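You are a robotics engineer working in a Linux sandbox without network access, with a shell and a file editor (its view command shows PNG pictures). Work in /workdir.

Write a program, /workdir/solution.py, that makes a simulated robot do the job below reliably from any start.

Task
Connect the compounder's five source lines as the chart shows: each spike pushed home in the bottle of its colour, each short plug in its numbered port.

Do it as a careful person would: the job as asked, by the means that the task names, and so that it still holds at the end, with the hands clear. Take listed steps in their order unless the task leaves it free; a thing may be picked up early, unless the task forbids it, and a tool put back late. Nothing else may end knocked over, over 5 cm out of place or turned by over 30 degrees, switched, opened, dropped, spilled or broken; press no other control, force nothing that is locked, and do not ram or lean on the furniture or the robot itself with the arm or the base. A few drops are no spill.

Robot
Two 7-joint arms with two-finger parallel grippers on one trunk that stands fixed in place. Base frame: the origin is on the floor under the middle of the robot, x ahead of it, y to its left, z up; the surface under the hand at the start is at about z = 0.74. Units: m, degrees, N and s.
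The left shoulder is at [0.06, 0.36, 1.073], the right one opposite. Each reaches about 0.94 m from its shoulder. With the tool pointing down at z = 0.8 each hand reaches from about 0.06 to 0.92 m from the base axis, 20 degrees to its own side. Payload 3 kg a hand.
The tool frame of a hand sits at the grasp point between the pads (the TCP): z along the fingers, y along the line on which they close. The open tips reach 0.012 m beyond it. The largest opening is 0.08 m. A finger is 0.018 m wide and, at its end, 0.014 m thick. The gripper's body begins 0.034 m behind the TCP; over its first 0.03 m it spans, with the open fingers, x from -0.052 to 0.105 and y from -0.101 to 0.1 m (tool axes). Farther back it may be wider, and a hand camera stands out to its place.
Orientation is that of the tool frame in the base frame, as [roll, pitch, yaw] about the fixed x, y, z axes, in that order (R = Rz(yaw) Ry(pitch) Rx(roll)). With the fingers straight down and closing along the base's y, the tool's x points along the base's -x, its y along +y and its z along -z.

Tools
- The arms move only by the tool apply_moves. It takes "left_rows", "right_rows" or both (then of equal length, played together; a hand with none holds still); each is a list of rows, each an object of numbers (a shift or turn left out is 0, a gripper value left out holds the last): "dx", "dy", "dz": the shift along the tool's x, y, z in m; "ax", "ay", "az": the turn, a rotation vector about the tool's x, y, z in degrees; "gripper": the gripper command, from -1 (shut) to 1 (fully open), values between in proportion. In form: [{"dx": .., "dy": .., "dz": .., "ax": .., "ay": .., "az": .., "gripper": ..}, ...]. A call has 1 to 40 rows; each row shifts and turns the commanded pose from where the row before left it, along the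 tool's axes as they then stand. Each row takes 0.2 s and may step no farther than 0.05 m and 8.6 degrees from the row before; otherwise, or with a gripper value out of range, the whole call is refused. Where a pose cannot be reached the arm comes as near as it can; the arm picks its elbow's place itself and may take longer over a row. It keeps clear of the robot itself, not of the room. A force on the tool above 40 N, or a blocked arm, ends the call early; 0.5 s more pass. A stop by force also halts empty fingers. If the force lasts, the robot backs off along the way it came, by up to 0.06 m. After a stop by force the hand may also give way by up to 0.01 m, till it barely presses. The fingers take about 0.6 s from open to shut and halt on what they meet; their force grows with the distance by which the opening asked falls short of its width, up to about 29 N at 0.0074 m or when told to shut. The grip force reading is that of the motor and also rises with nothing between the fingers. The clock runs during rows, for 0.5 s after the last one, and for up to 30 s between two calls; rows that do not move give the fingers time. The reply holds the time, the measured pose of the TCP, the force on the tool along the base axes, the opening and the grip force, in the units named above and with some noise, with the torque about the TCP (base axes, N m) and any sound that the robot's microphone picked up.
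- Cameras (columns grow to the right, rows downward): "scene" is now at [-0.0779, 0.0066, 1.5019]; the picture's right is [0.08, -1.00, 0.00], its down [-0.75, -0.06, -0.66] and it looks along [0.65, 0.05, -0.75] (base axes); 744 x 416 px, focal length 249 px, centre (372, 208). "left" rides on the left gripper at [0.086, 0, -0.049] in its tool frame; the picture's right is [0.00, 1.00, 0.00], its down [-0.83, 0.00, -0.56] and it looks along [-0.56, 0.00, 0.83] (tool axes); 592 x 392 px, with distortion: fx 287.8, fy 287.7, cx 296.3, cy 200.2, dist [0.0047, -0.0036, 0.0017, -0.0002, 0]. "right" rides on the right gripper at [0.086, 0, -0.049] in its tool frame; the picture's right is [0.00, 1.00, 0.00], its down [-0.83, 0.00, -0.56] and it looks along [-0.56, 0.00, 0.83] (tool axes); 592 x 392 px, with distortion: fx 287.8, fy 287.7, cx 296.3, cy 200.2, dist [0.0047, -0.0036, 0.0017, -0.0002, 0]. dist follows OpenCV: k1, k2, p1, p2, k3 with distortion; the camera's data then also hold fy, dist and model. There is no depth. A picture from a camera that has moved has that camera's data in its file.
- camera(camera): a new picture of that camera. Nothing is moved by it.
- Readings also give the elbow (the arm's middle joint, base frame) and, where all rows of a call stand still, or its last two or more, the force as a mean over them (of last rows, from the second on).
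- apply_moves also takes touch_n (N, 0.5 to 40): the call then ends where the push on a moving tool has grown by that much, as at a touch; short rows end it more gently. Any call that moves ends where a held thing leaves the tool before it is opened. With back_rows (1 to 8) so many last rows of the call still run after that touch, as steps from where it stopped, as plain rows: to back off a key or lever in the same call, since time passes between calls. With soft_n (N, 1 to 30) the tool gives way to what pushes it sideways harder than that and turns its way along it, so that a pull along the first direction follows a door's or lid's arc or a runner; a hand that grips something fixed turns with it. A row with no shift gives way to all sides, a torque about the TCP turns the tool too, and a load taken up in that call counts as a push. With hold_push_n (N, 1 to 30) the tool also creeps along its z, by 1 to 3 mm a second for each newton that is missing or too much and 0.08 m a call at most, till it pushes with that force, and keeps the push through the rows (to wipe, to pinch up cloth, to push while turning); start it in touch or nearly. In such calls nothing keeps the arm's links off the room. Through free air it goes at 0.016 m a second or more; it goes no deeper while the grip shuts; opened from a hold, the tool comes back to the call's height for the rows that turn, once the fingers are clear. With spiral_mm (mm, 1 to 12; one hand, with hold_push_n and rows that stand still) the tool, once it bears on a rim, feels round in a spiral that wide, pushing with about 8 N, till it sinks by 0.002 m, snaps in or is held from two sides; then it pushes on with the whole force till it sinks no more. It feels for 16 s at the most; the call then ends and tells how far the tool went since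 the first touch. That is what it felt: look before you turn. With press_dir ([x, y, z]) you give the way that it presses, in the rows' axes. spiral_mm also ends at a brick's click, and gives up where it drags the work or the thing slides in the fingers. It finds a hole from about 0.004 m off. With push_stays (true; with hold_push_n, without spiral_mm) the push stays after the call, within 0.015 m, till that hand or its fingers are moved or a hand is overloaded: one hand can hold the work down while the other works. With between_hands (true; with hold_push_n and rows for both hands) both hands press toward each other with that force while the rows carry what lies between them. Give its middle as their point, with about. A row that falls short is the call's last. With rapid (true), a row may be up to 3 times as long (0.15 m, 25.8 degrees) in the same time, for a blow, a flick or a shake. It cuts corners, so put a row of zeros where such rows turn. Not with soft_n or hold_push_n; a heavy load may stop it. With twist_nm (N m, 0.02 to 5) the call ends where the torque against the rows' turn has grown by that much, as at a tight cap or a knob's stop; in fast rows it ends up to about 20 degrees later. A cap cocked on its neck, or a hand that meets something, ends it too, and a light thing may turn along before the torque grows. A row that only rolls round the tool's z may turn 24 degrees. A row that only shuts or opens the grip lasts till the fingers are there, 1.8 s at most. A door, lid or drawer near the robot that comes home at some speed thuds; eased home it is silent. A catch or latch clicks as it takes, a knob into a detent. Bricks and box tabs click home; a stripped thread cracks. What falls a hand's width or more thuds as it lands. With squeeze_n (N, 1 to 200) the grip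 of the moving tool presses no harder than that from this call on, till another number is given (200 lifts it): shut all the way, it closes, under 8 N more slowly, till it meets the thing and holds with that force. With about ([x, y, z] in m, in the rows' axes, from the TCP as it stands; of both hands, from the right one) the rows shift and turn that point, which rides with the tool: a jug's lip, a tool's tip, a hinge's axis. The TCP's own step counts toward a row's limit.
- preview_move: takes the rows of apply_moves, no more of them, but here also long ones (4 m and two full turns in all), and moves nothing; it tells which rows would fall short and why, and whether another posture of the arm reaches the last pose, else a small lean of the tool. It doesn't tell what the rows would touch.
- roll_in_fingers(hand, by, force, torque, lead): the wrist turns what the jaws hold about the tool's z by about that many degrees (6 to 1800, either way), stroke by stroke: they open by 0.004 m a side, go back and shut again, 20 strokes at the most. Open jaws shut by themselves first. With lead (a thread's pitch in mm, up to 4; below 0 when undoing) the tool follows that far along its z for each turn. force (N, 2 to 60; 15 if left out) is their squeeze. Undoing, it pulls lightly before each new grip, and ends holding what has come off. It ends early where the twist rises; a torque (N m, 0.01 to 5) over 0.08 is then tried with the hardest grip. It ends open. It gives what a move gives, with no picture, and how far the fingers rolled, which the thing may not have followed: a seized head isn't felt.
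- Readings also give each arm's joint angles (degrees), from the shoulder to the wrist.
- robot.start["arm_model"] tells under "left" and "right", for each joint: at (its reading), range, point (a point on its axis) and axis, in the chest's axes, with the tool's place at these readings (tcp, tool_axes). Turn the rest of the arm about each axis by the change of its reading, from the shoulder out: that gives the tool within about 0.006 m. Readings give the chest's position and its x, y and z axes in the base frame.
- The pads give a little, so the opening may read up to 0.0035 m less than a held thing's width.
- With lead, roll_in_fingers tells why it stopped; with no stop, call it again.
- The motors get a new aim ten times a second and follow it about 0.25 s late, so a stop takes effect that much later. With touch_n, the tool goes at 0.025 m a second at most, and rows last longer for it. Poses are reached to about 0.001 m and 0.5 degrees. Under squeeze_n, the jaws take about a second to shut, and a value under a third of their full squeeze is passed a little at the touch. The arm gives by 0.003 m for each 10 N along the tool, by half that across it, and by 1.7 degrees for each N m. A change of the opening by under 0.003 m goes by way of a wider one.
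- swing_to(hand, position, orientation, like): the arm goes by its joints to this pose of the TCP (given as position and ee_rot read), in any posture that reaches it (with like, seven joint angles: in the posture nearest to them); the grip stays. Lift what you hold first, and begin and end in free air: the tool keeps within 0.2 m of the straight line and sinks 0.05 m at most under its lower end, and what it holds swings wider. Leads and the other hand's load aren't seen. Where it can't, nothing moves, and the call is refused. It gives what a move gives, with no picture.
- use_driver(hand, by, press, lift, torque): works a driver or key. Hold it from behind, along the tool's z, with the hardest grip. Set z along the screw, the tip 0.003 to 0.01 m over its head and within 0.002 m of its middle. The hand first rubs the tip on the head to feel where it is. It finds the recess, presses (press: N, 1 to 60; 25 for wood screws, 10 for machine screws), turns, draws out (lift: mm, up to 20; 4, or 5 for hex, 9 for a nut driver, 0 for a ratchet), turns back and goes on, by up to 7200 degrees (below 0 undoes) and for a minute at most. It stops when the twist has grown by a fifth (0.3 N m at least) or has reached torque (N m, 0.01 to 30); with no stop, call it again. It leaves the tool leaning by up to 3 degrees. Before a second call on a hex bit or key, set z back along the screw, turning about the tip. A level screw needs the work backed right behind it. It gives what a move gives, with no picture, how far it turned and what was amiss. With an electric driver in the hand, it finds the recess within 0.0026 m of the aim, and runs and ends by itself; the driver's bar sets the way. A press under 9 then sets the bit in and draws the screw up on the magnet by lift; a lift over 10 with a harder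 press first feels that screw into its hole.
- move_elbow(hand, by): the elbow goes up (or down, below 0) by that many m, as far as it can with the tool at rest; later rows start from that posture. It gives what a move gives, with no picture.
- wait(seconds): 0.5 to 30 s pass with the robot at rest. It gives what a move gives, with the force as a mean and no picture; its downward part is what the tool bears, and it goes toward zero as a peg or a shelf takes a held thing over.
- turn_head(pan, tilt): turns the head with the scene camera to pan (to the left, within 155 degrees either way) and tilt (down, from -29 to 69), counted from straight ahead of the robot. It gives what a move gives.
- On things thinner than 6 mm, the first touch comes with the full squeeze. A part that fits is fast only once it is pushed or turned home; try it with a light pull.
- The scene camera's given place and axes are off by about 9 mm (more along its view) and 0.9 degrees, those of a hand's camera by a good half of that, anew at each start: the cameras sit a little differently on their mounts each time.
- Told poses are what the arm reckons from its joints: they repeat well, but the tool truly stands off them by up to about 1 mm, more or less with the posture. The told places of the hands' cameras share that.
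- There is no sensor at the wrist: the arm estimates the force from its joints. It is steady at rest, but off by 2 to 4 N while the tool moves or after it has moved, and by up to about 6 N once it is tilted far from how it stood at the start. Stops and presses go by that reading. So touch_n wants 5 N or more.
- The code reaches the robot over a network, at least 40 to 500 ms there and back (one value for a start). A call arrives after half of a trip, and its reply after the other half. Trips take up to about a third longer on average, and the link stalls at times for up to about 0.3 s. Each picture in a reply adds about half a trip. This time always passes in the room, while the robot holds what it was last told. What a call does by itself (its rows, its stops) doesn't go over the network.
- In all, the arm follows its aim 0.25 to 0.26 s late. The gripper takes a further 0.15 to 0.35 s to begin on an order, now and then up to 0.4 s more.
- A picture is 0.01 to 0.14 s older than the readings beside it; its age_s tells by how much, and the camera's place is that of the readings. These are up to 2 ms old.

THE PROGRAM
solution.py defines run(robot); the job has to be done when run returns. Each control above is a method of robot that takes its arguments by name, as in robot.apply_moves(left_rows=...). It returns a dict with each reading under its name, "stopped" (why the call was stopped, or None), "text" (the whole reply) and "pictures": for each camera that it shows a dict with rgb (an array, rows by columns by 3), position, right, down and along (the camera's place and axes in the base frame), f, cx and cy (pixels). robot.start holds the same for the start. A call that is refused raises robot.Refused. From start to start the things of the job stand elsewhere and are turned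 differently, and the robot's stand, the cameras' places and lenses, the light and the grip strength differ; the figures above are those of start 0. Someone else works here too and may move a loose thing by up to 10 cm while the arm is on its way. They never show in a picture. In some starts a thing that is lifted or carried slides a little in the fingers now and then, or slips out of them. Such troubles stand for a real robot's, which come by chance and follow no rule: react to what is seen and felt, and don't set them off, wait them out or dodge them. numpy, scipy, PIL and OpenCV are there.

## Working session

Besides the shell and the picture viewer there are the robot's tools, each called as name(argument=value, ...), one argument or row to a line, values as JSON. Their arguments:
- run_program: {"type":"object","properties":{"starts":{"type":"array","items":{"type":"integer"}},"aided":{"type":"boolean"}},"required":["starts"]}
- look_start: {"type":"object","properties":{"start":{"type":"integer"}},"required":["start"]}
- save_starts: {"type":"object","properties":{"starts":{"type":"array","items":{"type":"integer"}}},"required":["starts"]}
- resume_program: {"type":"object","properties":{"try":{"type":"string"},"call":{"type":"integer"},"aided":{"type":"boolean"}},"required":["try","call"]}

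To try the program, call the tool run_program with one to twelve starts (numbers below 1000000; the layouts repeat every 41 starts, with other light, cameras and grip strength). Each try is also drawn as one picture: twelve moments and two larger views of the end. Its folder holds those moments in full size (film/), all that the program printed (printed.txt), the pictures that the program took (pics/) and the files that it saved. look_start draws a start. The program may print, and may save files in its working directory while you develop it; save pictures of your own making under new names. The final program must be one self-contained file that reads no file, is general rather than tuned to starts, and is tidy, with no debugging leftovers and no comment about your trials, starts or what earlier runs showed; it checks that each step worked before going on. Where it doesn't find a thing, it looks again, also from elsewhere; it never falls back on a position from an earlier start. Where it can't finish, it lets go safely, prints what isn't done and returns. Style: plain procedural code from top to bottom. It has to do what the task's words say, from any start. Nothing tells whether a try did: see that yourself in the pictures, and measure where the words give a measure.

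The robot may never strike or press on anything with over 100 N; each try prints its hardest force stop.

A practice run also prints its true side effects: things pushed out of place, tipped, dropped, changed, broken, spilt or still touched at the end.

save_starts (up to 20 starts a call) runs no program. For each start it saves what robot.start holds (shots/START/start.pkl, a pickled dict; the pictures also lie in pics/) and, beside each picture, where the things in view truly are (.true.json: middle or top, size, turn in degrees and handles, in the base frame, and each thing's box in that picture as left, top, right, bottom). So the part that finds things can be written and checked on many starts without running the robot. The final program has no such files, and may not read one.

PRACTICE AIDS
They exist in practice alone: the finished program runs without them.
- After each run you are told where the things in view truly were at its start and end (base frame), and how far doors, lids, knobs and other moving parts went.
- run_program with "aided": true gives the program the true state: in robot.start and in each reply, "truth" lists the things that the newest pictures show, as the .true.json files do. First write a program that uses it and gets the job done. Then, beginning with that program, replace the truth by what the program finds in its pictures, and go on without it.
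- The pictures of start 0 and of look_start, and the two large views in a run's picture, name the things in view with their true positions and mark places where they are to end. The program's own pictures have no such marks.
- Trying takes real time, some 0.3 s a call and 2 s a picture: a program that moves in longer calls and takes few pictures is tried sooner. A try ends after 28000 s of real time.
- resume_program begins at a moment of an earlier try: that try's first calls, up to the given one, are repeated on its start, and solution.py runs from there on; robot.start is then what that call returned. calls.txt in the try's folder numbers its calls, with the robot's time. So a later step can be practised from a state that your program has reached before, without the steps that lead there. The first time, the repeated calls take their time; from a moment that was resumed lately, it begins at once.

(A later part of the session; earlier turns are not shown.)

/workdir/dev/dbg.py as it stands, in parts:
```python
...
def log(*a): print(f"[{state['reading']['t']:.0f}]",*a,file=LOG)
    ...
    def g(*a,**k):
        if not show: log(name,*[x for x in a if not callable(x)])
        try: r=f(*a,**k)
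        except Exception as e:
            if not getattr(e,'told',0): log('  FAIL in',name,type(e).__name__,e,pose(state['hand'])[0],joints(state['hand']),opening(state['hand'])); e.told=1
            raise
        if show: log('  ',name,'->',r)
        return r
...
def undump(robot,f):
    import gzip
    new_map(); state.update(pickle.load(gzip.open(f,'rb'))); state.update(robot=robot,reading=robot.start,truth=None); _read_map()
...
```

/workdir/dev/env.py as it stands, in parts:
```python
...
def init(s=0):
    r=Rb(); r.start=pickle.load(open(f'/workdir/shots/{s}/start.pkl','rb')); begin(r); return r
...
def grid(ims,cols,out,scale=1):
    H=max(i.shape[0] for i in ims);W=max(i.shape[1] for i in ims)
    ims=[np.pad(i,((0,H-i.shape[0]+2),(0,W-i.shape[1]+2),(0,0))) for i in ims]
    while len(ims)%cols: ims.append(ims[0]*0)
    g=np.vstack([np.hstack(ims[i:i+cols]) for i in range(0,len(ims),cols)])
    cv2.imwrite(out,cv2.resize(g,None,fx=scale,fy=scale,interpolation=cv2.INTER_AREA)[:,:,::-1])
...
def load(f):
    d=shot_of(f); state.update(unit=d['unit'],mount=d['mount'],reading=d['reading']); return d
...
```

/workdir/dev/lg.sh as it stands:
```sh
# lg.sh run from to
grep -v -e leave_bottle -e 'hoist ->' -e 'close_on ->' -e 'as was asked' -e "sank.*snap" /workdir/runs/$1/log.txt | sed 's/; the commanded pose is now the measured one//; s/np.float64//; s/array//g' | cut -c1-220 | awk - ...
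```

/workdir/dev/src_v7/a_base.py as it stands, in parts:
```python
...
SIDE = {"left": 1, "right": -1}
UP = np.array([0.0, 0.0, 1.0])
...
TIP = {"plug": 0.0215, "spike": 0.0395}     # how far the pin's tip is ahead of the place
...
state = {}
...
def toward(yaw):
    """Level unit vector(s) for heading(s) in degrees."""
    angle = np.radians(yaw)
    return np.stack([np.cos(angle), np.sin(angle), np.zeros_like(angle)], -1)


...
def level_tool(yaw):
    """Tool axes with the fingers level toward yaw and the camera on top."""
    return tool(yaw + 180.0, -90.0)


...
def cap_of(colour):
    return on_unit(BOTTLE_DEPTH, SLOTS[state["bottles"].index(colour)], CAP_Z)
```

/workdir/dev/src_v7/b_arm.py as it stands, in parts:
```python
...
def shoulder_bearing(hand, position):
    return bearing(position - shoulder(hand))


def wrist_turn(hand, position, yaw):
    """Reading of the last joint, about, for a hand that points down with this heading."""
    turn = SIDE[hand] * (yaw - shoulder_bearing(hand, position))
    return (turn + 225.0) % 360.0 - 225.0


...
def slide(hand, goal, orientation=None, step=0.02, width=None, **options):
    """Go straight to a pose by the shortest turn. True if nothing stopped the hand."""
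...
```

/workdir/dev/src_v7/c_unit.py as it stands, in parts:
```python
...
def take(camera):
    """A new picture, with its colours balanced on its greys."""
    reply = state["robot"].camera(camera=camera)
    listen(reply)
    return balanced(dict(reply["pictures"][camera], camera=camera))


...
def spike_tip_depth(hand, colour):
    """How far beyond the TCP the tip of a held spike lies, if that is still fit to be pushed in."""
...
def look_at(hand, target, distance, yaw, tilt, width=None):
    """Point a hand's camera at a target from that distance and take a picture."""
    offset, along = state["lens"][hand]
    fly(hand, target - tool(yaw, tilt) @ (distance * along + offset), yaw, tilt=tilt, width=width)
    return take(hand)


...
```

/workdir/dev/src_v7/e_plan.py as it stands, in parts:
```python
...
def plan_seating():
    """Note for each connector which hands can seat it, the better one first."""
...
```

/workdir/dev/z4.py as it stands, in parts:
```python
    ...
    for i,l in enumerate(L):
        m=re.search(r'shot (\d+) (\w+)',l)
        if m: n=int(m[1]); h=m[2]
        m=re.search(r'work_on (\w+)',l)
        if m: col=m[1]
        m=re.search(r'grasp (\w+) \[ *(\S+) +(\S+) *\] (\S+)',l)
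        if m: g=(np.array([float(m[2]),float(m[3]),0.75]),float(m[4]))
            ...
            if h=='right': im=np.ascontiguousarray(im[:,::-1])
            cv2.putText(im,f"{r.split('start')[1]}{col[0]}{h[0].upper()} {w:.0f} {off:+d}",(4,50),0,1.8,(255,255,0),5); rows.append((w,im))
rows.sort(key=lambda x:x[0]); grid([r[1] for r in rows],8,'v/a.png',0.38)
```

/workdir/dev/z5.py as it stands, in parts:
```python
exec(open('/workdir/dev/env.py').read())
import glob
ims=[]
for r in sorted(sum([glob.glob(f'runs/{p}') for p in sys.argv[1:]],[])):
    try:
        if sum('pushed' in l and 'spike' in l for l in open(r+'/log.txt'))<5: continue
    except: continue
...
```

```bash
cd /workdir; sh dev/lg.sh 046_start37 240 1500 | cut -c1-260
```

```text
(29) [248] work_on yellow plug
(30) [253]    grasp left [0.4996 0.3069] 58 0.023 
[258]    closed 0.0136 0.7544
[258]    route [ 0.4129 -0.2062  1.22  ] 42.0 spike at [ 0.3981 -0.2195]
(31) [277]    depth 8.0 [] 0.0136
[285]    pushed yellow plug [ 0.0008  0.0011 -0.0009] ['heard: snap'] 5
(32) (33) [294]    landed [-0.037 -0.058] -24 NOT graspable
[294] work_on purple plug
[294] free_line purple
[298]    elbow left [-17.   1.  41. 136.  -1.  43. -36.] 2
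(34) [303]    grasp left [0.5175 0.1637] 300 0.023 
[311]    closed 0.0031 0.7539
[311]    freeing_goal -> [0.3965 0.167  0.784 ]
(35) [323] check_seats
(36) [326]    housing 1.00 [0.8 0. ] 0.0
[326] work_on purple plug
[326] shift_line purple plug
(37) [335]    grasp left [0.4031 0.1455] 135 0.022 
[344]    closed 0.0031 0.7537
[344]    cable_route -> (([0.4617, 0.2302, 1.0655]), ([0.4226, 0.4523, 0.77  ]), (190.0))
(38) (39) [366] work_on purple plug
[377]    elbow left [-34. -10.  45. 145.  11.  43. -98.] 2
(40) [381]    grasp left [0.5031 0.278 ] -98 0.023 
[387]    closed 0.0136 0.7539
[387]    route [0.4112 0.2507 1.22  ] -77.0 spike at [0.4068 0.2702]
(41) [401]    depth 9.0 [] 0.0136
[409]    pushed purple plug [-0.0022  0.0011  0.0006] ['heard: snap'] 5
(42) (43) [417]    landed [-0.003  0.006] -22 graspable
[417] work_on purple spike
[428]    elbow right [ 28.  46.  46.  82. -34.  67.  -2.] 2
(44) [432]    grasp right [0.404 0.269] 82 0.025  risk 0.0
[438]    closed 0.0156 0.7542
(45) [442]    housing 0.88 [ 0.8 -0. ] 0.0
(46) [450]    depth 6.8 [] 0.0153
[450]    pivot -1.0 []
[457]    ! row 3 (right hand): it sank and bears again, or is held from two sides [] [ 0.7256 -0.1197  0.887 ] [-1.4, 1.6, -5.4]
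[459]    !  ['heard: snap'] [ 0.7283 -0.1198  0.881 ] [-7.6, -0.7, 21.1]
[461]    pushed purple spike [-0.0037  0.      0.0015] ['heard: snap'] 8
(47) [489] work_on yellow spike
[489] shift_line yellow spike
(48) [493]    grasp right [ 0.4006 -0.1326] 60 0.022 
[501]    closed 0.0027 0.7536
[501]    cable_route -> (([0.4523, 0.1736, 0.8922]), ([0.4923, 0.2071, 0.77  ]), (400.0))
(49) (50) [517] work_on red spike
[522]    elbow right [  5.  -5. -49. 118.  -4.  66. -12.] 1
(51) [531]    grasp left [ 0.3255 -0.2093] -106 0.025  risk 0.0
[537]    closed 0.0156 0.7533
(52) [543]    housing 0.95 [0. 0.] 0.0
(53) [550]    depth 6.2 [] 0.0156
[550]    pivot -1.0 []
[561]    pushed red spike [-0.0004 -0.0006  0.0012] ['heard: snap'] 6
(54) [590] work_on green spike
[596]    elbow left [  2.  -5. -46. 118.  -3.  65. -12.] 1
[605]    elbow right [ 31.  29.  39. 103. -21.  56. -27.] 2
(55) [610]    grasp right [0.3335 0.2257] 106 0.025  risk 0.0
[615]    closed 0.0156 0.7538
(56) [620]    housing 0.93 [-0.   0.7] 0.0
(57) [627]    depth 10.5 [] 0.0139
[627]    pivot 12.0 []
[627]   FAIL in work_on Setback the green spike has turned in the fingers [ 0.6159 -0.0592  0.9462] [  84.    32.7  -46.2  127.7 -127.5   54.7   -6.4] 0.0139
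[627]   SETBACK in work_on ('green', 'spike')
[627] tidy_up
[676] check_seats
(58) [677]    housing 0.98 [ 0.8 -0. ] 0.0
[677] survey_table
(59) (60) (61) (62) [696] work_on yellow spike
(63) [708]    grasp right [0.4287 0.2726] 132 0.025  risk 1.0
[714]    closed 0.0143 0.7536
(64) [720]    housing 0.97 [1.5 0. ] 0.0
(65) [727]    depth 4.2 [] 0.0143
[727]    pivot -1.5 []
[735]    pushed yellow spike [-0.0012 -0.0001 -0.0003] ['heard: snap'] 5
(66) [761] work_on blue spike
[766]    elbow right [ 25.   6.  37. 131.  -4.  45. -40.] 2
(67) [770]    grasp right [0.3114 0.1036] 104 0.025  risk 0.0
[775]    closed 0.0156 0.7536
(68) [780]    housing 0.89 [ 0.8 -0. ] 0.0
(69) [787]    depth 0.0 [] 0.0143
[787]    pivot 0.5 []
[796]    pushed blue spike [0.0004 0.0001 0.0012] ['heard: snap'] 5
(70) [823] work_on green spike
[823] shift_line green spike
[829]    elbow right [ 18.  -7. -62. 118.  -7.  66. -10.] 1
(71) [838]    grasp left [0.4757 0.0498] 315 0.022 
[848]    closed 0.0031 0.7538
[848]   FAIL in cable_route Setback there is no free place for the green line [0.4753 0.0502 0.7538] [ 17.2  32.8  16.  129.9 -25.8  20.1  10.3] 0.0031
[848]   SETBACK in work_on ('green', 'spike')
[848] tidy_up
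[856] check_seats
(72) [858]    housing 0.96 [0.8 0. ] 0.0
[858] survey_table
(73) (74) (75) (76) [874] work_on green spike
[874] shift_line green spike
[884]    elbow left [ -9. -10.  50. 144.  12.  43.  92.] 2
(77) (78) [901]    grasp left [0.4103 0.0262] 135 0.022 
[909]    closed 0.0031 0.7539
[909]    cable_route -> (([0.3923, 0.0264, 0.9398]), ([ 0.4688, -0.0377,  0.77  ]), (140.0))
[912]    !  ['heard: pop'] [0.3913 0.0256 0.9398] [-0.3, 0.9, 0.4]
[926]    !  ['heard: thud'] [ 0.4519 -0.0044  1.0529] [-0.1, 0.6, -1.2]
(79) [926] check_seats
(80) [928]    housing 0.96 [ 0.7 -0.8] 0.0
[928]    NOT SEEN seated green plug
(81) [929]    NOT SEEN seated green plug
(82) [931]    NOT SEEN seated green plug
[931] survey_table
(83) (84) [942]    elbow left [ 28. -10. -71. 118. -10.  66.  -8.] 1
(85) (86) [951] work_on green plug
(87) [960]    grasp right [ 0.4215 -0.0465] -176 0.023 
[966]    closed 0.0122 0.7532
[966]    route [ 0.3166 -0.1882  1.22  ] 58.0 spike at [ 0.306  -0.2052]
[968]    ! row 9 (right hand): the held thing left the tool [] [ 0.419  -0.0459  0.9242] [1.3, 0.4, -1.6]
[968]   FAIL in work_on Setback the right hand was stopped on its way [ 0.419  -0.0459  0.9242] [  23.4    1.6   17.7  141.3   -1.    36.9 -141.5] 0.0
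[968]   SETBACK in work_on ('green', 'plug')
[968] tidy_up
[970] check_seats
(88) [976]    housing 0.96 [ 0.8 -0. ] 0.0
[976] survey_table
(89) (90) [987]    elbow right [-12.  -3. -32. 118.  -2.  66. -14.] 1
(91) (92) [996] work_on green plug
(93) [1009]    grasp right [ 0.4546 -0.0596] -166 0.023 
[1015]    closed 0.0136 0.7538
[1015]    route [ 0.3166 -0.1882  1.22  ] 58.0 spike at [ 0.306  -0.2052]
(94) [1032]    depth 12.0 [] 0.0122
[1039]    ! row 3 (right hand): it sank and bears again, or is held from two sides [] [0.5996 0.0558 0.7822] [-1.8, -0.8, -2.4]
[1044]   FAIL in work_on Setback the green plug did not go in [0.6023 0.0562 0.7818] [-102.2  -65.2  127.5   87.6   57.9   59.7   11. ] 0.0122
[1044]   SETBACK in work_on ('green', 'plug')
[1044] tidy_up
[1054] check_seats
(95) [1055]    housing 0.98 [ 0.8 -0. ] 0.0
[1055] survey_table
[1061]    elbow right [-89.  -5.  43. 118.   3.  65. -17.] 1
(96) (97) (98) (99) [1084] work_on green plug
[1084] shift_line green plug
[1093]    elbow right [ 12. -16.  39. 150.  14.  43. -21.] 2
(100) [1104]    elbow right [  6.  -4. -50. 117.  -4.  66. -12.] 1
[1110]    elbow left [  7.  -8.  40. 144.   8.  43.  71.] 2
(101) [1121]    elbow left [ 31. -12. -72. 118. -12.  66.  -6.] 1
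[1129]    elbow right [ 18. -10.  32. 147.   8.  42. -31.] 2
(102) [1140]    elbow right [  1.  -5. -45. 118.  -4.  66. -12.] 1
(103) [1151]    grasp left [0.4    0.0205] 150 0.022 
[1159]    closed 0.0031 0.7539
[1159]    cable_route -> (([0.395 , 0.0287, 1.1698]), ([ 0.5599, -0.2569,  0.77  ]), (120.0))
(104) (105) [1186] work_on green plug
[1186] shift_line green plug
[1192]    elbow left [ 42. -22. -79. 117. -24.  69.   2.] 1
(106) (107) (108) [1219]   FAIL in shift_line Setback the green cable cannot be pinched where it lies [ 0.5224 -0.0197  0.8653] [ 34.   21.9   2.3 122.2  -1.2  35.9  36.8] 0.0221
[1219]   SETBACK in work_on ('green', 'plug')
[1219] tidy_up
[1221] check_seats
(109) [1222]    housing 0.98 [ 0.8 -0. ] 0.0
[1222] survey_table
(110) (111) [1233]    elbow right [ -8.  -4. -36. 118.  -2.  66. -14.] 1
[1239]    !  ['heard: thud'] [0.7024 0.3108 1.0518] [0.1, 1.2, -0.7]
(112) (113) [1243] work_on green plug
[1243] shift_line green plug
(114) (115) (116) (117) [1270]   FAIL in shift_line Setback the green cable cannot be pinched where it lies [0.5062 0.516  0.8656] [ -6.3   9.3 -12.5 142.7   4.9  28.3  -7.8] 0.0224
[1270]   SETBACK in work_on ('green', 'plug')
[1270] tidy_up
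[1273] check_seats
(118) [1276]    housing 0.98 [0. 0.] 0.0
[1276] survey_table
(119) (120) (121) (122) [1294] work_on green plug
[1294] shift_line green plug
(123) [1303]    grasp left [0.48   0.5233] 0 0.022 
[1311]    closed 0.0031 0.7537
[1311]    cable_route -> (([0.485 , 0.3487, 1.1433]), ([0.3334, 0.086 , 0.77  ]), (-30.0))
(124) (125) [1332] work_on green plug
(126) [1338]    grasp left [0.4097 0.1935] 72 0.023 
[1344]    closed 0.0122 0.755
[1344]    route [0.3575 0.2937 1.22  ] -77.0 spike at [0.353  0.3132]
(127) [1362]    depth 6.8 [] 0.0122
[1372]    ! row 3 (left hand): it sank and bears again, or is held from two sides [] [0.6003 0.0565 0.7747] [-2.1, 0.3, -0.4]
[1374]    !  ['heard: snap'] [0.6019 0.0562 0.7751] [-24.0, 5.4, 7.4]
[1376]    pushed green plug [-0.0011  0.0005  0.0024] ['heard: snap'] 11
(128) [1381]    landed [-0.083 -0.012] -12 graspable
[1381] work_on green spike
[1386]    elbow left [ 20.  -7. -64. 117.  -6.  66. -11.] 1
[1394]    elbow right [ 29.  35.  39.  94. -24.  60. -15.] 2
(129) [1398]    grasp right [0.3851 0.2379] 92 0.025  risk 0.0
[1404]    closed 0.0139 0.7535
(130) [1408]    housing 0.76 [ 0.8 -0. ] 0.0
(131) [1416]    depth 5.8 [] 0.0139
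[1416]    pivot 3.5 []
[1425]    pushed green spike [-0.0017 -0.0002 -0.0006] ['heard: snap'] 6
[1450] check_seats
(132) [1451]    housing 0.92 [ 0.8 -0. ] 0.0
[1456]    elbow right [-11.  -4. -34. 118.  -2.  65. -14.] 1
```

```bash
cd /workdir; sh dev/lg.sh 046_start39 240 1500 | cut -c1-260; echo ------; sh dev/lg.sh 046_start62 240 1500 | cut -c1-260
```

```text
(28) (29) [244] work_on green plug
[244] shift_line green plug
(30) [249]    grasp right [ 0.4311 -0.2675] 30 0.022 
[257]    closed 0.0032 0.7533
[257]    cable_route -> (([ 0.3983, -0.0698,  1.0622]), ([0.4369, 0.149 , 0.77  ]), (350.0))
(31) (32) [277] work_on green plug
[286]    elbow left [ 12.   2.  40. 134.  -2.  44. -40.] 2
(33) [291]    grasp left [ 0.3753 -0.0337] -92 0.023 
[298]    closed 0.0136 0.755
[298]    route [0.3588 0.3082 1.22  ] -126.0 spike at [0.3705 0.3244]
(34) [314]    depth 8.5 [] 0.0136
[323]    pushed green plug [ 0.0011  0.0005 -0.0004] ['heard: snap'] 5
(35) (36) [330]    landed [ 0.023 -0.007] 16 graspable
[330] work_on red plug
[330] shift_line red plug
(37) [344]    grasp right [ 0.5612 -0.2212] 90 0.022 
[353]    closed 0.0032 0.7532
[353]    cable_route -> (([ 0.6294, -0.2366,  1.0631]), ([ 0.4198, -0.3129,  0.77  ]), (110.0))
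(38) [372] work_on red plug
(39) [376]    grasp right [ 0.6281 -0.2766] 18 0.023 
[382]    closed 0.0136 0.7532
[382]    route [ 0.307  -0.1295  1.22  ] 69.0 spike at [ 0.2999 -0.1482]
(40) [398]    depth 6.5 [] 0.0136
[406]    pushed red plug [-0.0007  0.0002 -0.0006] ['heard: snap'] 5
(41) (42) [414]    landed [ 0.002 -0.046] -25 graspable
[414] work_on purple plug
[414] shift_line purple plug
(43) [424]    grasp left [0.5337 0.3745] 285 0.022 
[433]    closed 0.0032 0.7534
[433]    cable_route -> (([0.505 , 0.4113, 1.0644]), ([0.3928, 0.6057, 0.77  ]), (210.0))
(44) (45) [456] work_on purple plug
(46) [462]    grasp left [0.4431 0.4134] -60 0.023 
[470]    closed 0.0136 0.7547
[470]    route [0.3035 0.1834 1.22  ] -96.0 spike at [0.3056 0.2033]
(47) [486]    depth 8.0 [] 0.0136
[494]    pushed purple plug [ 0.0003  0.0005 -0.0002] ['heard: snap'] 5
[501]    elbow left [-108.   -6.   61.  117.    6.   66.  -20.] 1
(48) (49) [512]    landed [-0.025 -0.019] 15 NOT graspable
[512] work_on purple spike
[512] shift_line purple spike
(50) [523]    grasp left [0.3539 0.036 ] 120 0.022 
[532]    closed 0.0029 0.7533
[532]   FAIL in cable_route Setback there is no free place for the purple line [0.354  0.0364 0.7533] [  41.9   24.6    3.9  146.2   -9.1    9.2 -185.4] 0.0029
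[532]   SETBACK in work_on ('purple', 'spike')
[532] tidy_up
[540] check_seats
(51) [548]    housing 0.99 [0.7 0. ] 0.0
[548] survey_table
(52) (53) (54) (55) [570] work_on purple spike
[570] shift_line purple spike
(56) [587]    grasp left [0.3608 0.0525] 120 0.022 
[596]    closed 0.0029 0.7534
[596]    cable_route -> (([0.395 , 0.0487, 0.9602]), ([ 0.4551, -0.0554,  0.77  ]), (120.0))
(57) [614] work_on green spike
[620]    elbow left [ 20.  -7. -63. 118.  -6.  66. -10.] 1
[629]    elbow right [ 47.  53.  30.  59. -25.  73.   6.] 2
(58) [634]    grasp right [0.389  0.3371] 68 0.025  risk 0.0
[640]    closed 0.0157 0.7546
(59) [644]    housing 0.93 [ 1.5 -0.8] 0.0
(60) [652]    depth 7.8 [] 0.0157
[652]    pivot -1.0 []
[659]    ! row 3 (right hand): it sank and bears again, or is held from two sides [] [0.7085 0.0885 0.8856] [-1.9, -1.9, 2.0]
[663]    !  ['heard: snap'] [0.7109 0.0894 0.8794] [-5.6, -6.0, 27.5]
[665]    pushed green spike [-0.0051 -0.001   0.0017] ['heard: snap'] 9
(61) [692] work_on yellow spike
[704]    elbow left [ 24.  -8.  35. 144.   7.  42. -57.] 2
(62) [708]    grasp left [ 0.3007 -0.0247] -112 0.025  risk 0.0
[715]    closed 0.0157 0.7539
(63) [720]    housing 0.92 [0. 0.] 0.0
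(64) [729]    depth 7.8 [] 0.0157
[729]    pivot 0.5 []
[739]    pushed yellow spike [-0.0005 -0.0003  0.0009] ['heard: snap'] 6
(65) [766] work_on purple spike
[772]    elbow left [-11.  -3. -33. 117.  -2.  66. -13.] 1
(66) [782]    grasp right [0.3992 0.0395] 116 0.025  risk 0.0
[789]    closed 0.0157 0.7543
(67) [794]    housing 0.83 [ 1.5 -0. ] 0.0
(68) [802]    depth 5.5 [] 0.0157
[802]    pivot -1.5 []
[812]    pushed purple spike [ 0.0006 -0.0002 -0.0021] ['heard: snap'] 5
(69) [838] work_on red spike
[844]    elbow right [-14.  -3. -30. 117.  -2.  66. -14.] 1
[851]    elbow left [ 33.   7.  36. 129.  -6.  45. -63.] 2
(70) [856]    grasp left [ 0.256  -0.1332] -136 0.025  risk 0.0
[862]    closed 0.0157 0.754
(71) [868]    housing 0.86 [0. 0.] 0.0
(72) [877]    depth 8.5 [] 0.0157
[877]    pivot -1.0 []
[886]    pushed red spike [ 0.0001 -0.0006 -0.0007] ['heard: snap'] 6
(73) [914] work_on blue spike
[920]    elbow left [ 36.  30.  36.  99. -20.  57. -64.] 2
(74) [924]    grasp left [ 0.3224 -0.2457] -142 0.025  risk 0.0
[930]    closed 0.0157 0.7533
(75) [937]    housing 0.86 [ 0.7 -0.7] 0.0
(76) [944]    depth 7.8 [] 0.0157
[944]    pivot 0.0 []
[955]    pushed blue spike [ 0.0011 -0.0003  0.0002] ['heard: snap'] 7
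[980] check_seats
(77) [981]    housing 0.89 [0.7 0. ] 0.0
[986]    elbow left [-10.  -4. -34. 118.  -2.  65. -13.] 1
------
(25) [242]    depth 6.5 [] 0.0135
[253]    pushed yellow plug [ 0.0014 -0.0014 -0.0027] ['heard: snap'] 8
(26) (27) [262]    landed [-0.033 -0.04 ] -11 graspable
[262] work_on green plug
[262] shift_line green plug
(28) [273]    grasp right [ 0.6211 -0.1988] 300 0.022 
[284]    closed 0.0029 0.7533
[284]    cable_route -> (([ 0.5017, -0.2498,  1.0645]), ([ 0.4628, -0.0288,  0.77  ]), (370.0))
(29) (30) [306] work_on green plug
[316]    elbow left [ 26.  51.  40.  67. -32.  72. -14.] 2
(31) [322]    grasp left [ 0.5366 -0.2209] -78 0.023 
[330]    closed 0.0135 0.7543
[330]    route [ 0.5868 -0.1045  1.22  ] 59.0 spike at [ 0.5763 -0.1216]
(32) [348]    depth 7.5 [] 0.0135
[357]    pushed green plug [ 0.0015 -0.0012 -0.0006] ['heard: snap'] 5
(33) [370]    elbow left [  5.  -5. -49. 118.  -4.  65. -12.] 1
(34) [376]    landed [-0.03  -0.062] 3 NOT graspable
[376] work_on red plug
[376] shift_line red plug
[382]    elbow right [-16.  23.  31. 108. -14.  53. -84.] 2
(35) [388]    grasp right [ 0.6775 -0.2329] 120 0.022 
[398]    closed 0.0029 0.7532
[398]    cable_route -> (([ 0.6894, -0.2366,  1.0649]), ([ 0.4781, -0.3135,  0.77  ]), (110.0))
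(36) [417] work_on red plug
(37) [423]    grasp right [ 0.6763 -0.3146] 18 0.023 
[431]    closed 0.0135 0.7537
[431]    route [ 0.6023 -0.1187  1.22  ] 118.0 spike at [ 0.6117 -0.1363]
(38) [449]    depth 7.2 [] 0.0135
[458]    pushed red plug [-0.0004 -0.     -0.0008] ['heard: snap'] 6
(39) (40) [467]    landed [ 0.031 -0.06 ] -23 graspable
[467] work_on purple plug
[467] shift_line purple plug
(41) [479]    grasp left [0.6265 0.3765] 285 0.022 
[490]    closed 0.0029 0.7536
[490]    cable_route -> (([0.6077, 0.4864, 1.0661]), ([0.4344, 0.3411, 0.77  ]), (-50.0))
(42) [508] work_on purple plug
(43) [513]    grasp left [0.6213 0.4198] 38 0.023 
[520]    closed 0.0135 0.7543
[520]    route [0.3952 0.2956 1.22  ] -77.0 spike at [0.3906 0.3151]
(44) [538]    depth 7.5 [] 0.0135
[548]    pushed purple plug [-0.0007 -0.0012 -0.0004] ['heard: snap'] 7
(45) (46) [558]    landed [-0.005 -0.032] -9 graspable
[558] work_on purple spike
(47) [571]    grasp right [0.422  0.3201] 94 0.025  risk 0.0
[579]    closed 0.0156 0.7545
(48) [584]    housing 0.89 [ 0.  -0.8] 0.0
(49) [592]    depth 6.2 [] 0.0156
[592]    pivot 0.5 []
[603]    pushed purple spike [-0.0025  0.0002 -0.0001] ['heard: snap'] 6
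(50) [630] work_on red spike
[644]    elbow left [ 25.  50.  36.  68. -28.  71. -25.] 2
(51) [649]    grasp left [ 0.5744 -0.1947] -84 0.025  risk 0.0
[656]    closed 0.0156 0.7534
(52) [660]    housing 0.94 [0. 0.] 0.0
(53) [670]    depth 6.5 [] 0.0156
[670]    pivot 0.0 []
[680]    pushed red spike [-0.      0.0014  0.001 ] ['heard: snap'] 6
(54) [709] work_on yellow spike
(55) [716]    grasp left [0.3695 0.0545] -120 0.025  risk 0.0
[724]    closed 0.0139 0.7541
(56) [729]    housing 0.97 [ 0.8 -0. ] 0.0
(57) [739]    depth 7.0 [] 0.0139
[739]    pivot -2.5 []
[749]    pushed yellow spike [0.001  0.001  0.0009] ['heard: snap'] 6
(58) [779] work_on green spike
[779] shift_line green spike
(59) [784]    grasp left [0.4866 0.0315] 300 0.022 
[795]    closed 0.0027 0.7536
[795]   FAIL in cable_route Setback there is no free place for the green line [0.486  0.031  0.7536] [ 36.7  33.    0.8 127.1  -1.2  19.7 -21.3] 0.0027
[795]   SETBACK in work_on ('green', 'spike')
[795] tidy_up
[804] check_seats
(60) [807]    housing 0.97 [ 0.8 -0. ] 0.0
[807] survey_table
(61) (62) [821]    elbow left [ -4.  -4. -40. 118.  -2.  66. -13.] 1
(63) (64) [831] work_on green spike
[831] shift_line green spike
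(65) [838]    grasp right [ 0.5093 -0.036 ] 90 0.022 
[848]    closed 0.0023 0.7531
[848]    cable_route -> (([0.4306, 0.0366, 0.9023]), ([0.4891, 0.0579, 0.77  ]), (380.0))
(66) [862] work_on blue spike
[868]    elbow right [ -1.  -4. -43. 118.  -3.  66. -13.] 1
[876]    elbow left [ 25.  31.  40. 100. -23.  57. -40.] 2
(67) [881]    grasp left [ 0.388  -0.2036] -112 0.025  risk 0.0
[888]    closed 0.0154 0.7536
(68) [894]    housing 0.88 [0. 0.] 0.0
(69) [903]    depth 6.5 [] 0.0154
[903]    pivot -4.5 []
[913]    pushed blue spike [ 0.0008  0.0015 -0.0004] ['heard: snap'] 6
(70) [941] work_on green spike
(71) [948]    grasp left [ 0.4389 -0.0022] -102 0.025  risk 0.0
[955]    closed 0.0156 0.7541
(72) [960]    housing 0.91 [ 0.8 -0. ] 0.0
(73) [970]    depth 7.0 [] 0.0156
[970]    pivot -0.5 []
[980]    pushed green spike [ 0.0018  0.0012 -0.0001] ['heard: snap'] 5
[1006] check_seats
(74) [1007]    housing 0.90 [ 0.8 -0. ] 0.0
```

```bash
cd /workdir; cat dev/env.py | head -50; python - <<'E'
exec(open('/workdir/dev/env.py').read())
ims=[]
for r,ns in (('046_start37',(45,46,132)),('046_start39',(59,60,77)),('046_start62',(56,57,74))):
    for n in ns:
        im=np.ascontiguousarray(pickle.load(open(f'runs/{r}/s{n:03d}.pkl','rb'))['shot']['rgb']); cv2.putText(im,f'{r[-2:]} {n}',(4,16),0,0.6,(255,255,0),2); ims.append(im)
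grid(ims,3,'v/a.png',1.0)
E
```

```text
import glob,pickle,sys,time
exec(''.join(open(f).read() for f in sorted(glob.glob('/workdir/src/*.py'))))
np.set_printoptions(precision=4,suppress=True,linewidth=200)
class Rb: pass
def init(s=0):
    r=Rb(); r.start=pickle.load(open(f'/workdir/shots/{s}/start.pkl','rb')); begin(r); return r
def u8(im): return np.clip(im*125,0,255).astype(np.uint8)
def grid(ims,cols,out,scale=1):
    H=max(i.shape[0] for i in ims);W=max(i.shape[1] for i in ims)
    ims=[np.pad(i,((0,H-i.shape[0]+2),(0,W-i.shape[1]+2),(0,0))) for i in ims]
    while len(ims)%cols: ims.append(ims[0]*0)
    g=np.vstack([np.hstack(ims[i:i+cols]) for i in range(0,len(ims),cols)])
    cv2.imwrite(out,cv2.resize(g,None,fx=scale,fy=scale,interpolation=cv2.INTER_AREA)[:,:,::-1])
def shot_of(f):
    d=pickle.load(open(f,'rb')); d['shot']=balanced(d['shot']); return d
DEBUG=[]
def load(f):
    d=shot_of(f); state.update(unit=d['unit'],mount=d['mount'],reading=d['reading']); return d
COL=dict(red=(255,0,0),yellow=(255,220,0),green=(0,200,0),blue=(40,90,255),purple=(200,0,255))
def mapview():
    im=np.full(MAP_SHAPE+(3,),150,np.uint8); im[state['marked']]=120; im[state['room']==0]=40; im[~state['on_table']]=(110,80,60)
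    for c in HUES: im[state['coloured'][c]]=np.array(COL[c])//2
    px=lambda p:(int(round((p[1]-MAP_ORIGIN[1])/CELL)),int(round((p[0]-MAP_ORIGIN[0])/CELL)))
    for c,l in state['lines'].items():
        im[l['mask']]=COL[c]
    for c,l in state['lines'].items():
        for k,(p,h) in l['ends'].items(): cv2.line(im,px(p),px(p+0.04*toward(h)),(255,255,255) if k=='spike' else (0,0,0),2)
    return im
def survey_offline(s):
    fs=sorted(glob.glob(f'/workdir/runs/017_start{s}/s*.pkl')); new_map(); T={}
    for i in (7,6,14,13):
        d=load(fs[i]); absorb(d['shot']['camera'],d['shot']); T.update({t['name']:t for t in d['truth']})
    find_table_edge(); read_map(); return T
LAY=(0,1,2,4,5,6,9,10,16,17,18,19)
```

View /workdir/v/a.png

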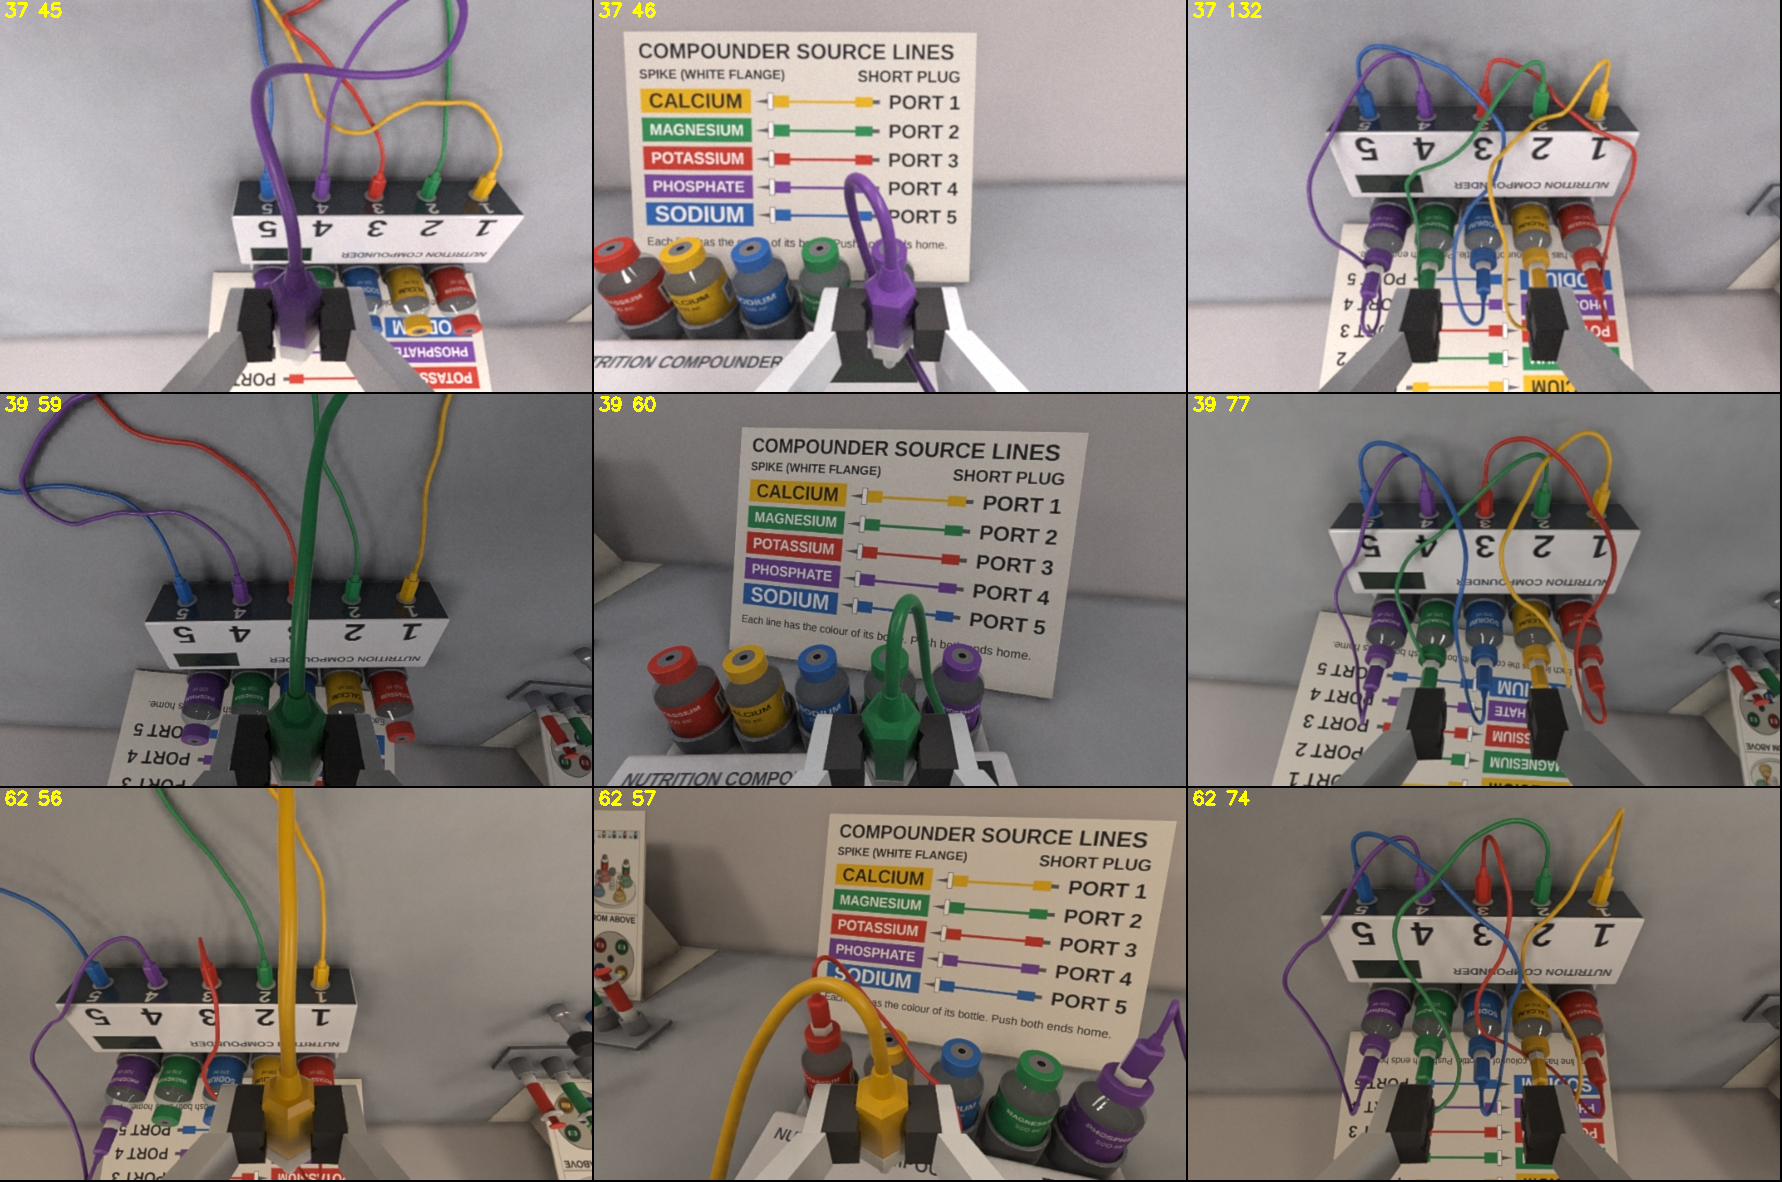

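```bash
cd /workdir; cat > dev/z6.py <<'E'
exec(open('/workdir/dev/env.py').read())
import re
init(0); rows=[]
CH=['yellow','green','red','purple','blue']; BO=['red','yellow','blue','green','purple']
for r in sorted(sum([glob.glob(f'runs/{p}') for p in sys.argv[1:]],[])):
    L=open(r+'/log.txt').read().splitlines(); n=None
    for i,l in enumerate(L):
        m=re.search(r'shot (\d+) (\w+)',l)
        if m: n=int(m[1]); h=m[2]
        m=re.search(r'work_on (\w+)',l)
        if m: col=m[1]
        m=re.search(r'grasp (\w+) \[ *(\S+) +(\S+) *\] (\S+)',l)
        if m: g=(np.array([float(m[2]),float(m[3]),0.75]),float(m[4]))
        if ' pivot ' in l:
            im=np.ascontiguousarray(pickle.load(open(f'{r}/s{n:03d}.pkl','rb'))['shot']['rgb'])
            w=wrist_turn(h,g[0],g[1])+SIDE[h]*shoulder_bearing(h,g[0])
            off=SIDE[h]*(BO.index(col)-CH.index(col))
            if h=='right': im=np.ascontiguousarray(im[:,::-1])
            im=np.ascontiguousarray(im[60:,60:-60])
            cv2.putText(im,f"{r.split('start')[1]}{col[0]}{h[0].upper()} {w:.0f} {off:+d}",(4,50),0,1.6,(255,255,0),5); rows.append(((off,col,w),im))
rows.sort(key=lambda x:x[0]); grid([r[1] for r in rows],9,'v/a.png',0.44)
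E
python dev/z6.py '046*'
```

```text
(no output)
```

View /workdir/v/a.png

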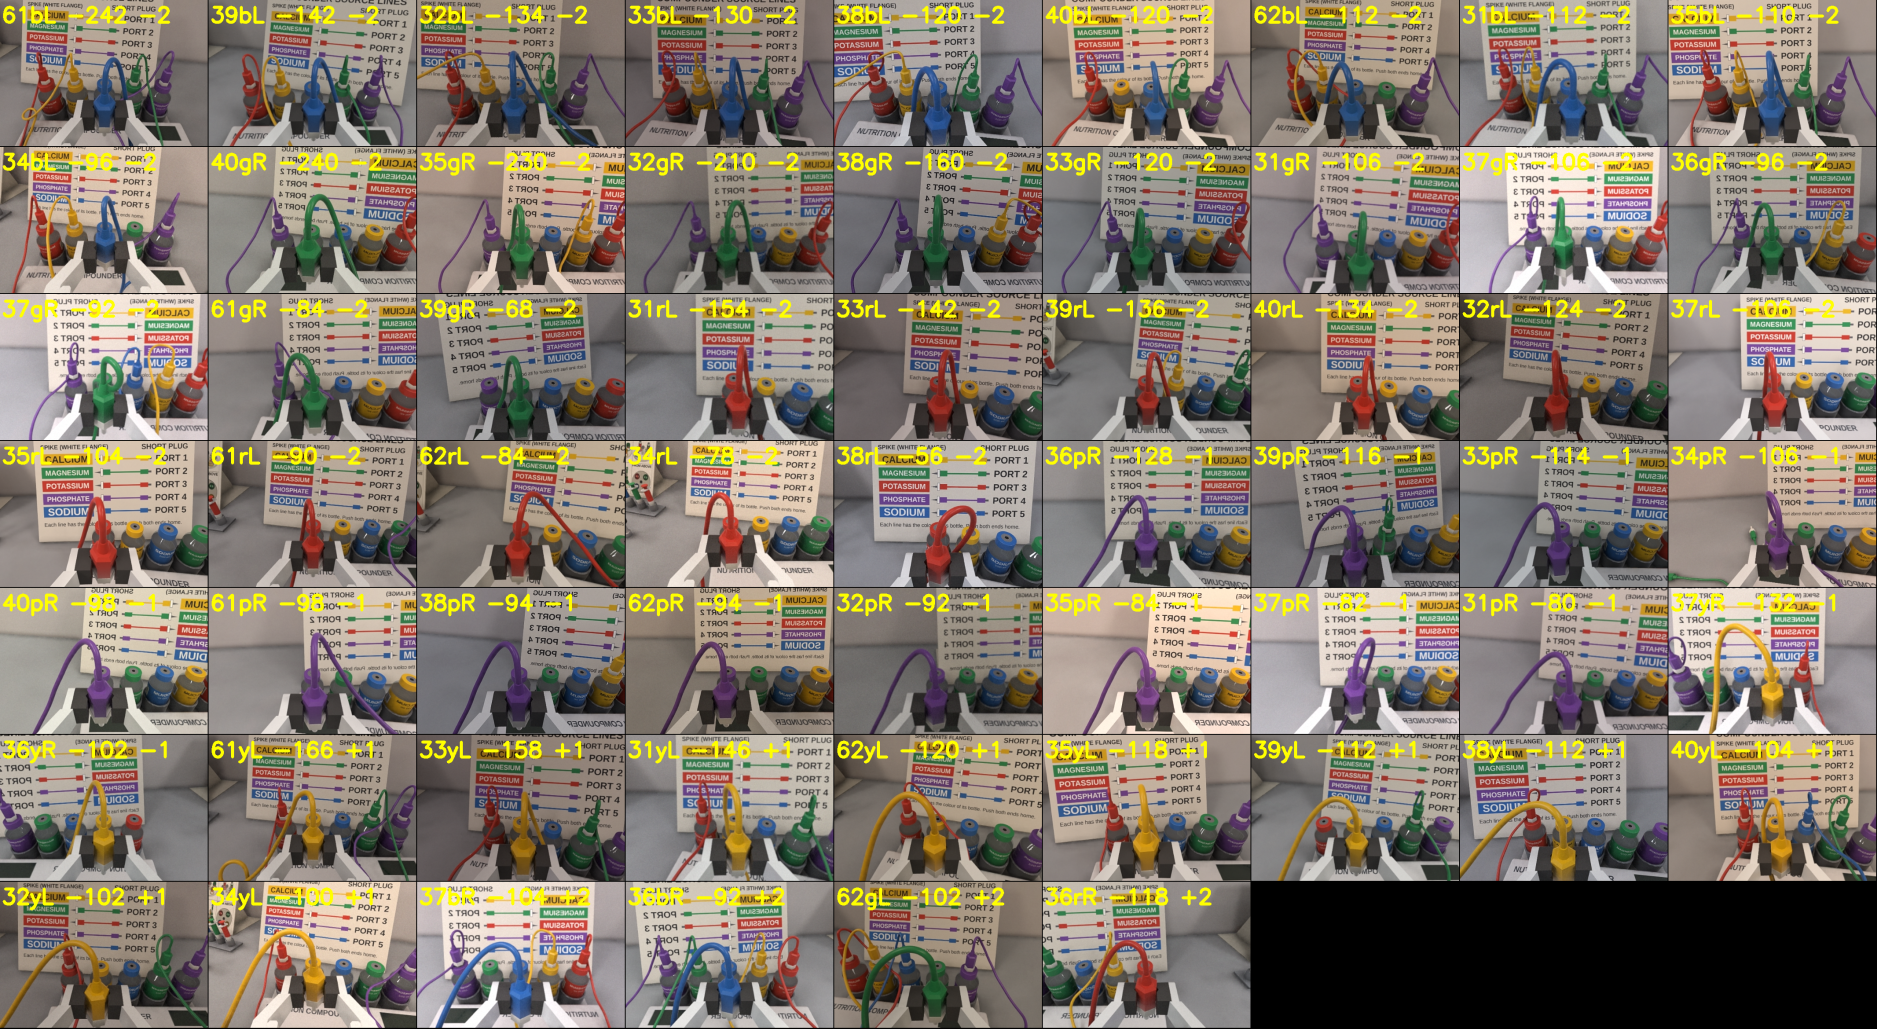

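```bash
cd /workdir; grep -n -E " 6(4[0-9]|5[0-9])\.[0-9]" runs/046_start39/calls.txt | cut -c1-150; echo; grep -n -E " 4(3[89]|4[0-9]|5[0-9])\.[0-9]" runs/046_start37/calls.txt | cut -c1-150;  echo; grep -n -E " (6(5[6-9]|6[0-9]|7[0-3])|7(2[4-9]|3[0-9]|4[0-2]))\.[0-9]" runs/046_start62/calls.txt | cut -c1-150; cat dev/build.sh; nproc
```

```text
302:302 640.1 s apply_moves
303:303 643.6 s apply_moves
304:304 643.8 s camera
305:305 645.7 s swing_to
306:306 647.5 s swing_to
307:307 649.5 s swing_to
308:308 651.5 s apply_moves
309:309 651.7 s camera
310:310 653.6 s apply_moves
311:311 655.3 s apply_moves
312:312 659.1 s apply_moves

219:219 438.2 s apply_moves
220:220 442.5 s apply_moves
221:221 442.6 s camera
222:222 444.3 s swing_to
223:223 446.1 s swing_to
224:224 448.0 s swing_to
225:225 450.0 s apply_moves
226:226 450.1 s camera
227:227 451.9 s apply_moves
228:228 453.5 s apply_moves
229:229 457.4 s apply_moves
230:230 459.2 s apply_moves

282:282 660.4 s apply_moves
283:283 660.7 s camera
284:284 662.9 s swing_to
285:285 664.9 s swing_to
286:286 667.2 s swing_to
287:287 669.5 s apply_moves
288:288 669.8 s camera
289:289 672.0 s apply_moves
290:290 673.9 s apply_moves
308:308 729.2 s apply_moves
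309:309 729.6 s camera
310:310 731.7 s swing_to
311:311 734.1 s swing_to
312:312 736.5 s swing_to
313:313 738.8 s apply_moves
314:314 739.1 s camera
315:315 741.4 s apply_moves
cd /workdir; cat src/*.py dev/dbg.py $@ > solution.py; python -m pyflakes solution.py 2>/dev/null | grep -v -e redefinition -e 'imported but'; python -m py_compile solution.py
2
```

```bash
cd /workdir; cat > dev/e28.py <<'E'
def setup(robot,run,dump,shot,hand,colour,seated=()):
    undump(robot,f'/workdir/runs/{run}/{dump}')
    d=pickle.load(open(f'/workdir/runs/{run}/s{shot:03d}.pkl','rb'))
    state.update(unit=d['unit'],hand=hand,held='spike',seated=d['seated']); plan_seating()
    yaw=state['level'][hand,colour][0]
    return toward(yaw),level_tool(yaw),toward(yaw+90)
def run(robot):
    hand,colour='right','green'
    ahead,level,left=setup(robot,'046_start39','d0614.pkz',60,hand,colour)
    cap=cap_of(colour)-spike_tip_depth(hand,colour)*ahead
    look_at('left',cap+0.02*UP-0.03*ahead,0.3,state['unit'][2]-90,30.0); take('left')
    def go(a,l,z,pic=True):
        slide(hand,cap+a*ahead+l*left+z*UP,level,step=0.015)
        if pic: take('left')
    low=TIP['spike']+0.003
    go(-0.05,0,0.068); go(0,0,0.06); go(0,0,low); take(hand)
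    go(0,0,0.06,0); go(-0.12,0,0.08,0); go(-0.12,0,low); go(-0.05,0,low); go(0,0,low); take(hand)
    go(0,0,0.06,0); go(-0.12,0,0.08,0); go(-0.12,0,0.02,0); go(-0.028,0,0.02); go(-0.028,0,low); go(0,0,low); take(hand)
    for l in (0.028,-0.028):
        go(0,0,0.06,0); go(-0.12,0,0.08,0); go(-0.12,l,low,0); go(-0.05,l,low); go(0,l,low); go(0,0,low); take(hand)
E
sh dev/build.sh dev/e28.py
```

```text
(no output)
```

resume_program(
  try="046_start39",
  call=308,
)

```text
start 39: the program crashed; ended at 652 s after 0 calls; force stops 0; side effects: sl green line spike is still touched; picture: runs/047_start39/film.png
truly, at the start (base frame, m): red source line middle [0.648, -0.198, 0.743]; red line spike middle [0.768, -0.145, 0.747], turned -76.0 degrees; red line plug middle [0.777, -0.188, 0.746], turned -76.0 degrees; yellow source line middle [0.696, 0.439, 0.743]; yellow line spike middle [0.82, 0.481, 0.747], turned -81.0 degrees; yellow line plug middle [0.825, 0.437, 0.746], turned -81.0 degrees; blue source line middle [0.503, -0.303, 0.743]; blue line spike middle [0.626, -0.258, 0.747], turned -80.0 degrees; blue line plug middle [0.632, -0.302, 0.746], turned -80.0 degrees; green source line middle [0.566, -0.086, 0.743]; green line spike middle [0.695, -0.059, 0.747], turned -88.0 degrees; green line plug middle [0.694, -0.103, 0.746], turned -88.0 degrees; purple source line middle [0.622, 0.367, 0.743]; purple line spike middle [0.753, 0.37, 0.747], turned -98.0 degrees; purple line plug middle [0.744, 0.327, 0.746], turned -98.0 degrees; potassium bottle middle [0.689, 0.258, 0.814], turned -81.0 degrees
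truly, at the end (base frame, m): red source line middle [0.419, -0.005, 0.747]; red line spike middle [0.245, -0.142, 0.747], turned 134.0 degrees; red line plug middle [0.577, 0.125, 0.771], turned -81.0 degrees; yellow source line middle [0.383, 0.153, 0.749]; yellow line spike middle [0.294, -0.037, 0.747], turned -22.0 degrees; yellow line plug middle [0.558, 0.237, 0.771], turned 99.0 degrees; blue source line middle [0.474, -0.125, 0.746]; blue line spike middle [0.31, -0.253, 0.747], turned 126.0 degrees; green source line middle [0.585, 0.083, 0.857]; green line spike middle [0.606, 0.073, 0.934], turned 96.0 degrees; green line plug middle [0.567, 0.181, 0.771], turned -81.0 degrees; purple source line middle [0.493, -0.036, 0.752]; purple line spike middle [0.393, 0.051, 0.747], turned 25.0 degrees; purple line plug middle [0.586, 0.068, 0.771], turned -81.0 degrees; magnesium bottle middle [0.716, 0.09, 0.814], turned -81.0 degrees; sodium bottle middle [0.707, 0.146, 0.814], turned -81.0 degrees
Traceback (most recent call last):
  File "solution.py", line 1836, in run
    ahead,level,left=setup(robot,'046_start39','d0614.pkz',60,hand,colour)
                     ~~~~~^^^^^^^^^^^^^^^^^^^^^^^^^^^^^^^^^^^^^^^^^^^^^^^^
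  File "solution.py", line 1829, in setup
    undump(robot,f'/workdir/runs/{run}/{dump}')
    ~~~~~~^^^^^^^^^^^^^^^^^^^^^^^^^^^^^^^^^^^^^
  File "solution.py", line 1824, in undump
    new_map(); state.update(pickle.load(gzip.open(f,'rb'))); state.update(robot=robot,reading=robot.start,truth=None); _read_map()
                                        ~~~~~~~~~^^^^^^^^
FileNotFoundError: [Errno 2] No such file or directory: '/workdir/runs/046_start39/d0614.pkz'
```

```bash
cd /workdir; ls runs/046_start39/*.pkz runs/046_start62/*.pkz | xargs -n1 basename | tr '\n' ' '; sed -i 's/d0614/d0613/' dev/e28.py; ls runs/046_start39/d0613.pkz && sh dev/build.sh dev/e28.py
```

```text
d0065.pkz d0113.pkz d0152.pkz d0199.pkz d0243.pkz d0276.pkz d0330.pkz d0371.pkz d0414.pkz d0456.pkz d0512.pkz d0569.pkz d0613.pkz d0691.pkz d0766.pkz d0838.pkz d0914.pkz d0069.pkz d0114.pkz d0162.pkz d0208.pkz d0261.pkz d0305.pkz d0376.pkz d0417.pkz d0467.pkz d0507.pkz d0557.pkz d0630.pkz d0709.pkz d0778.pkz d0831.pkz d0861.pkz d0941.pkz runs/046_start39/d0613.pkz
```

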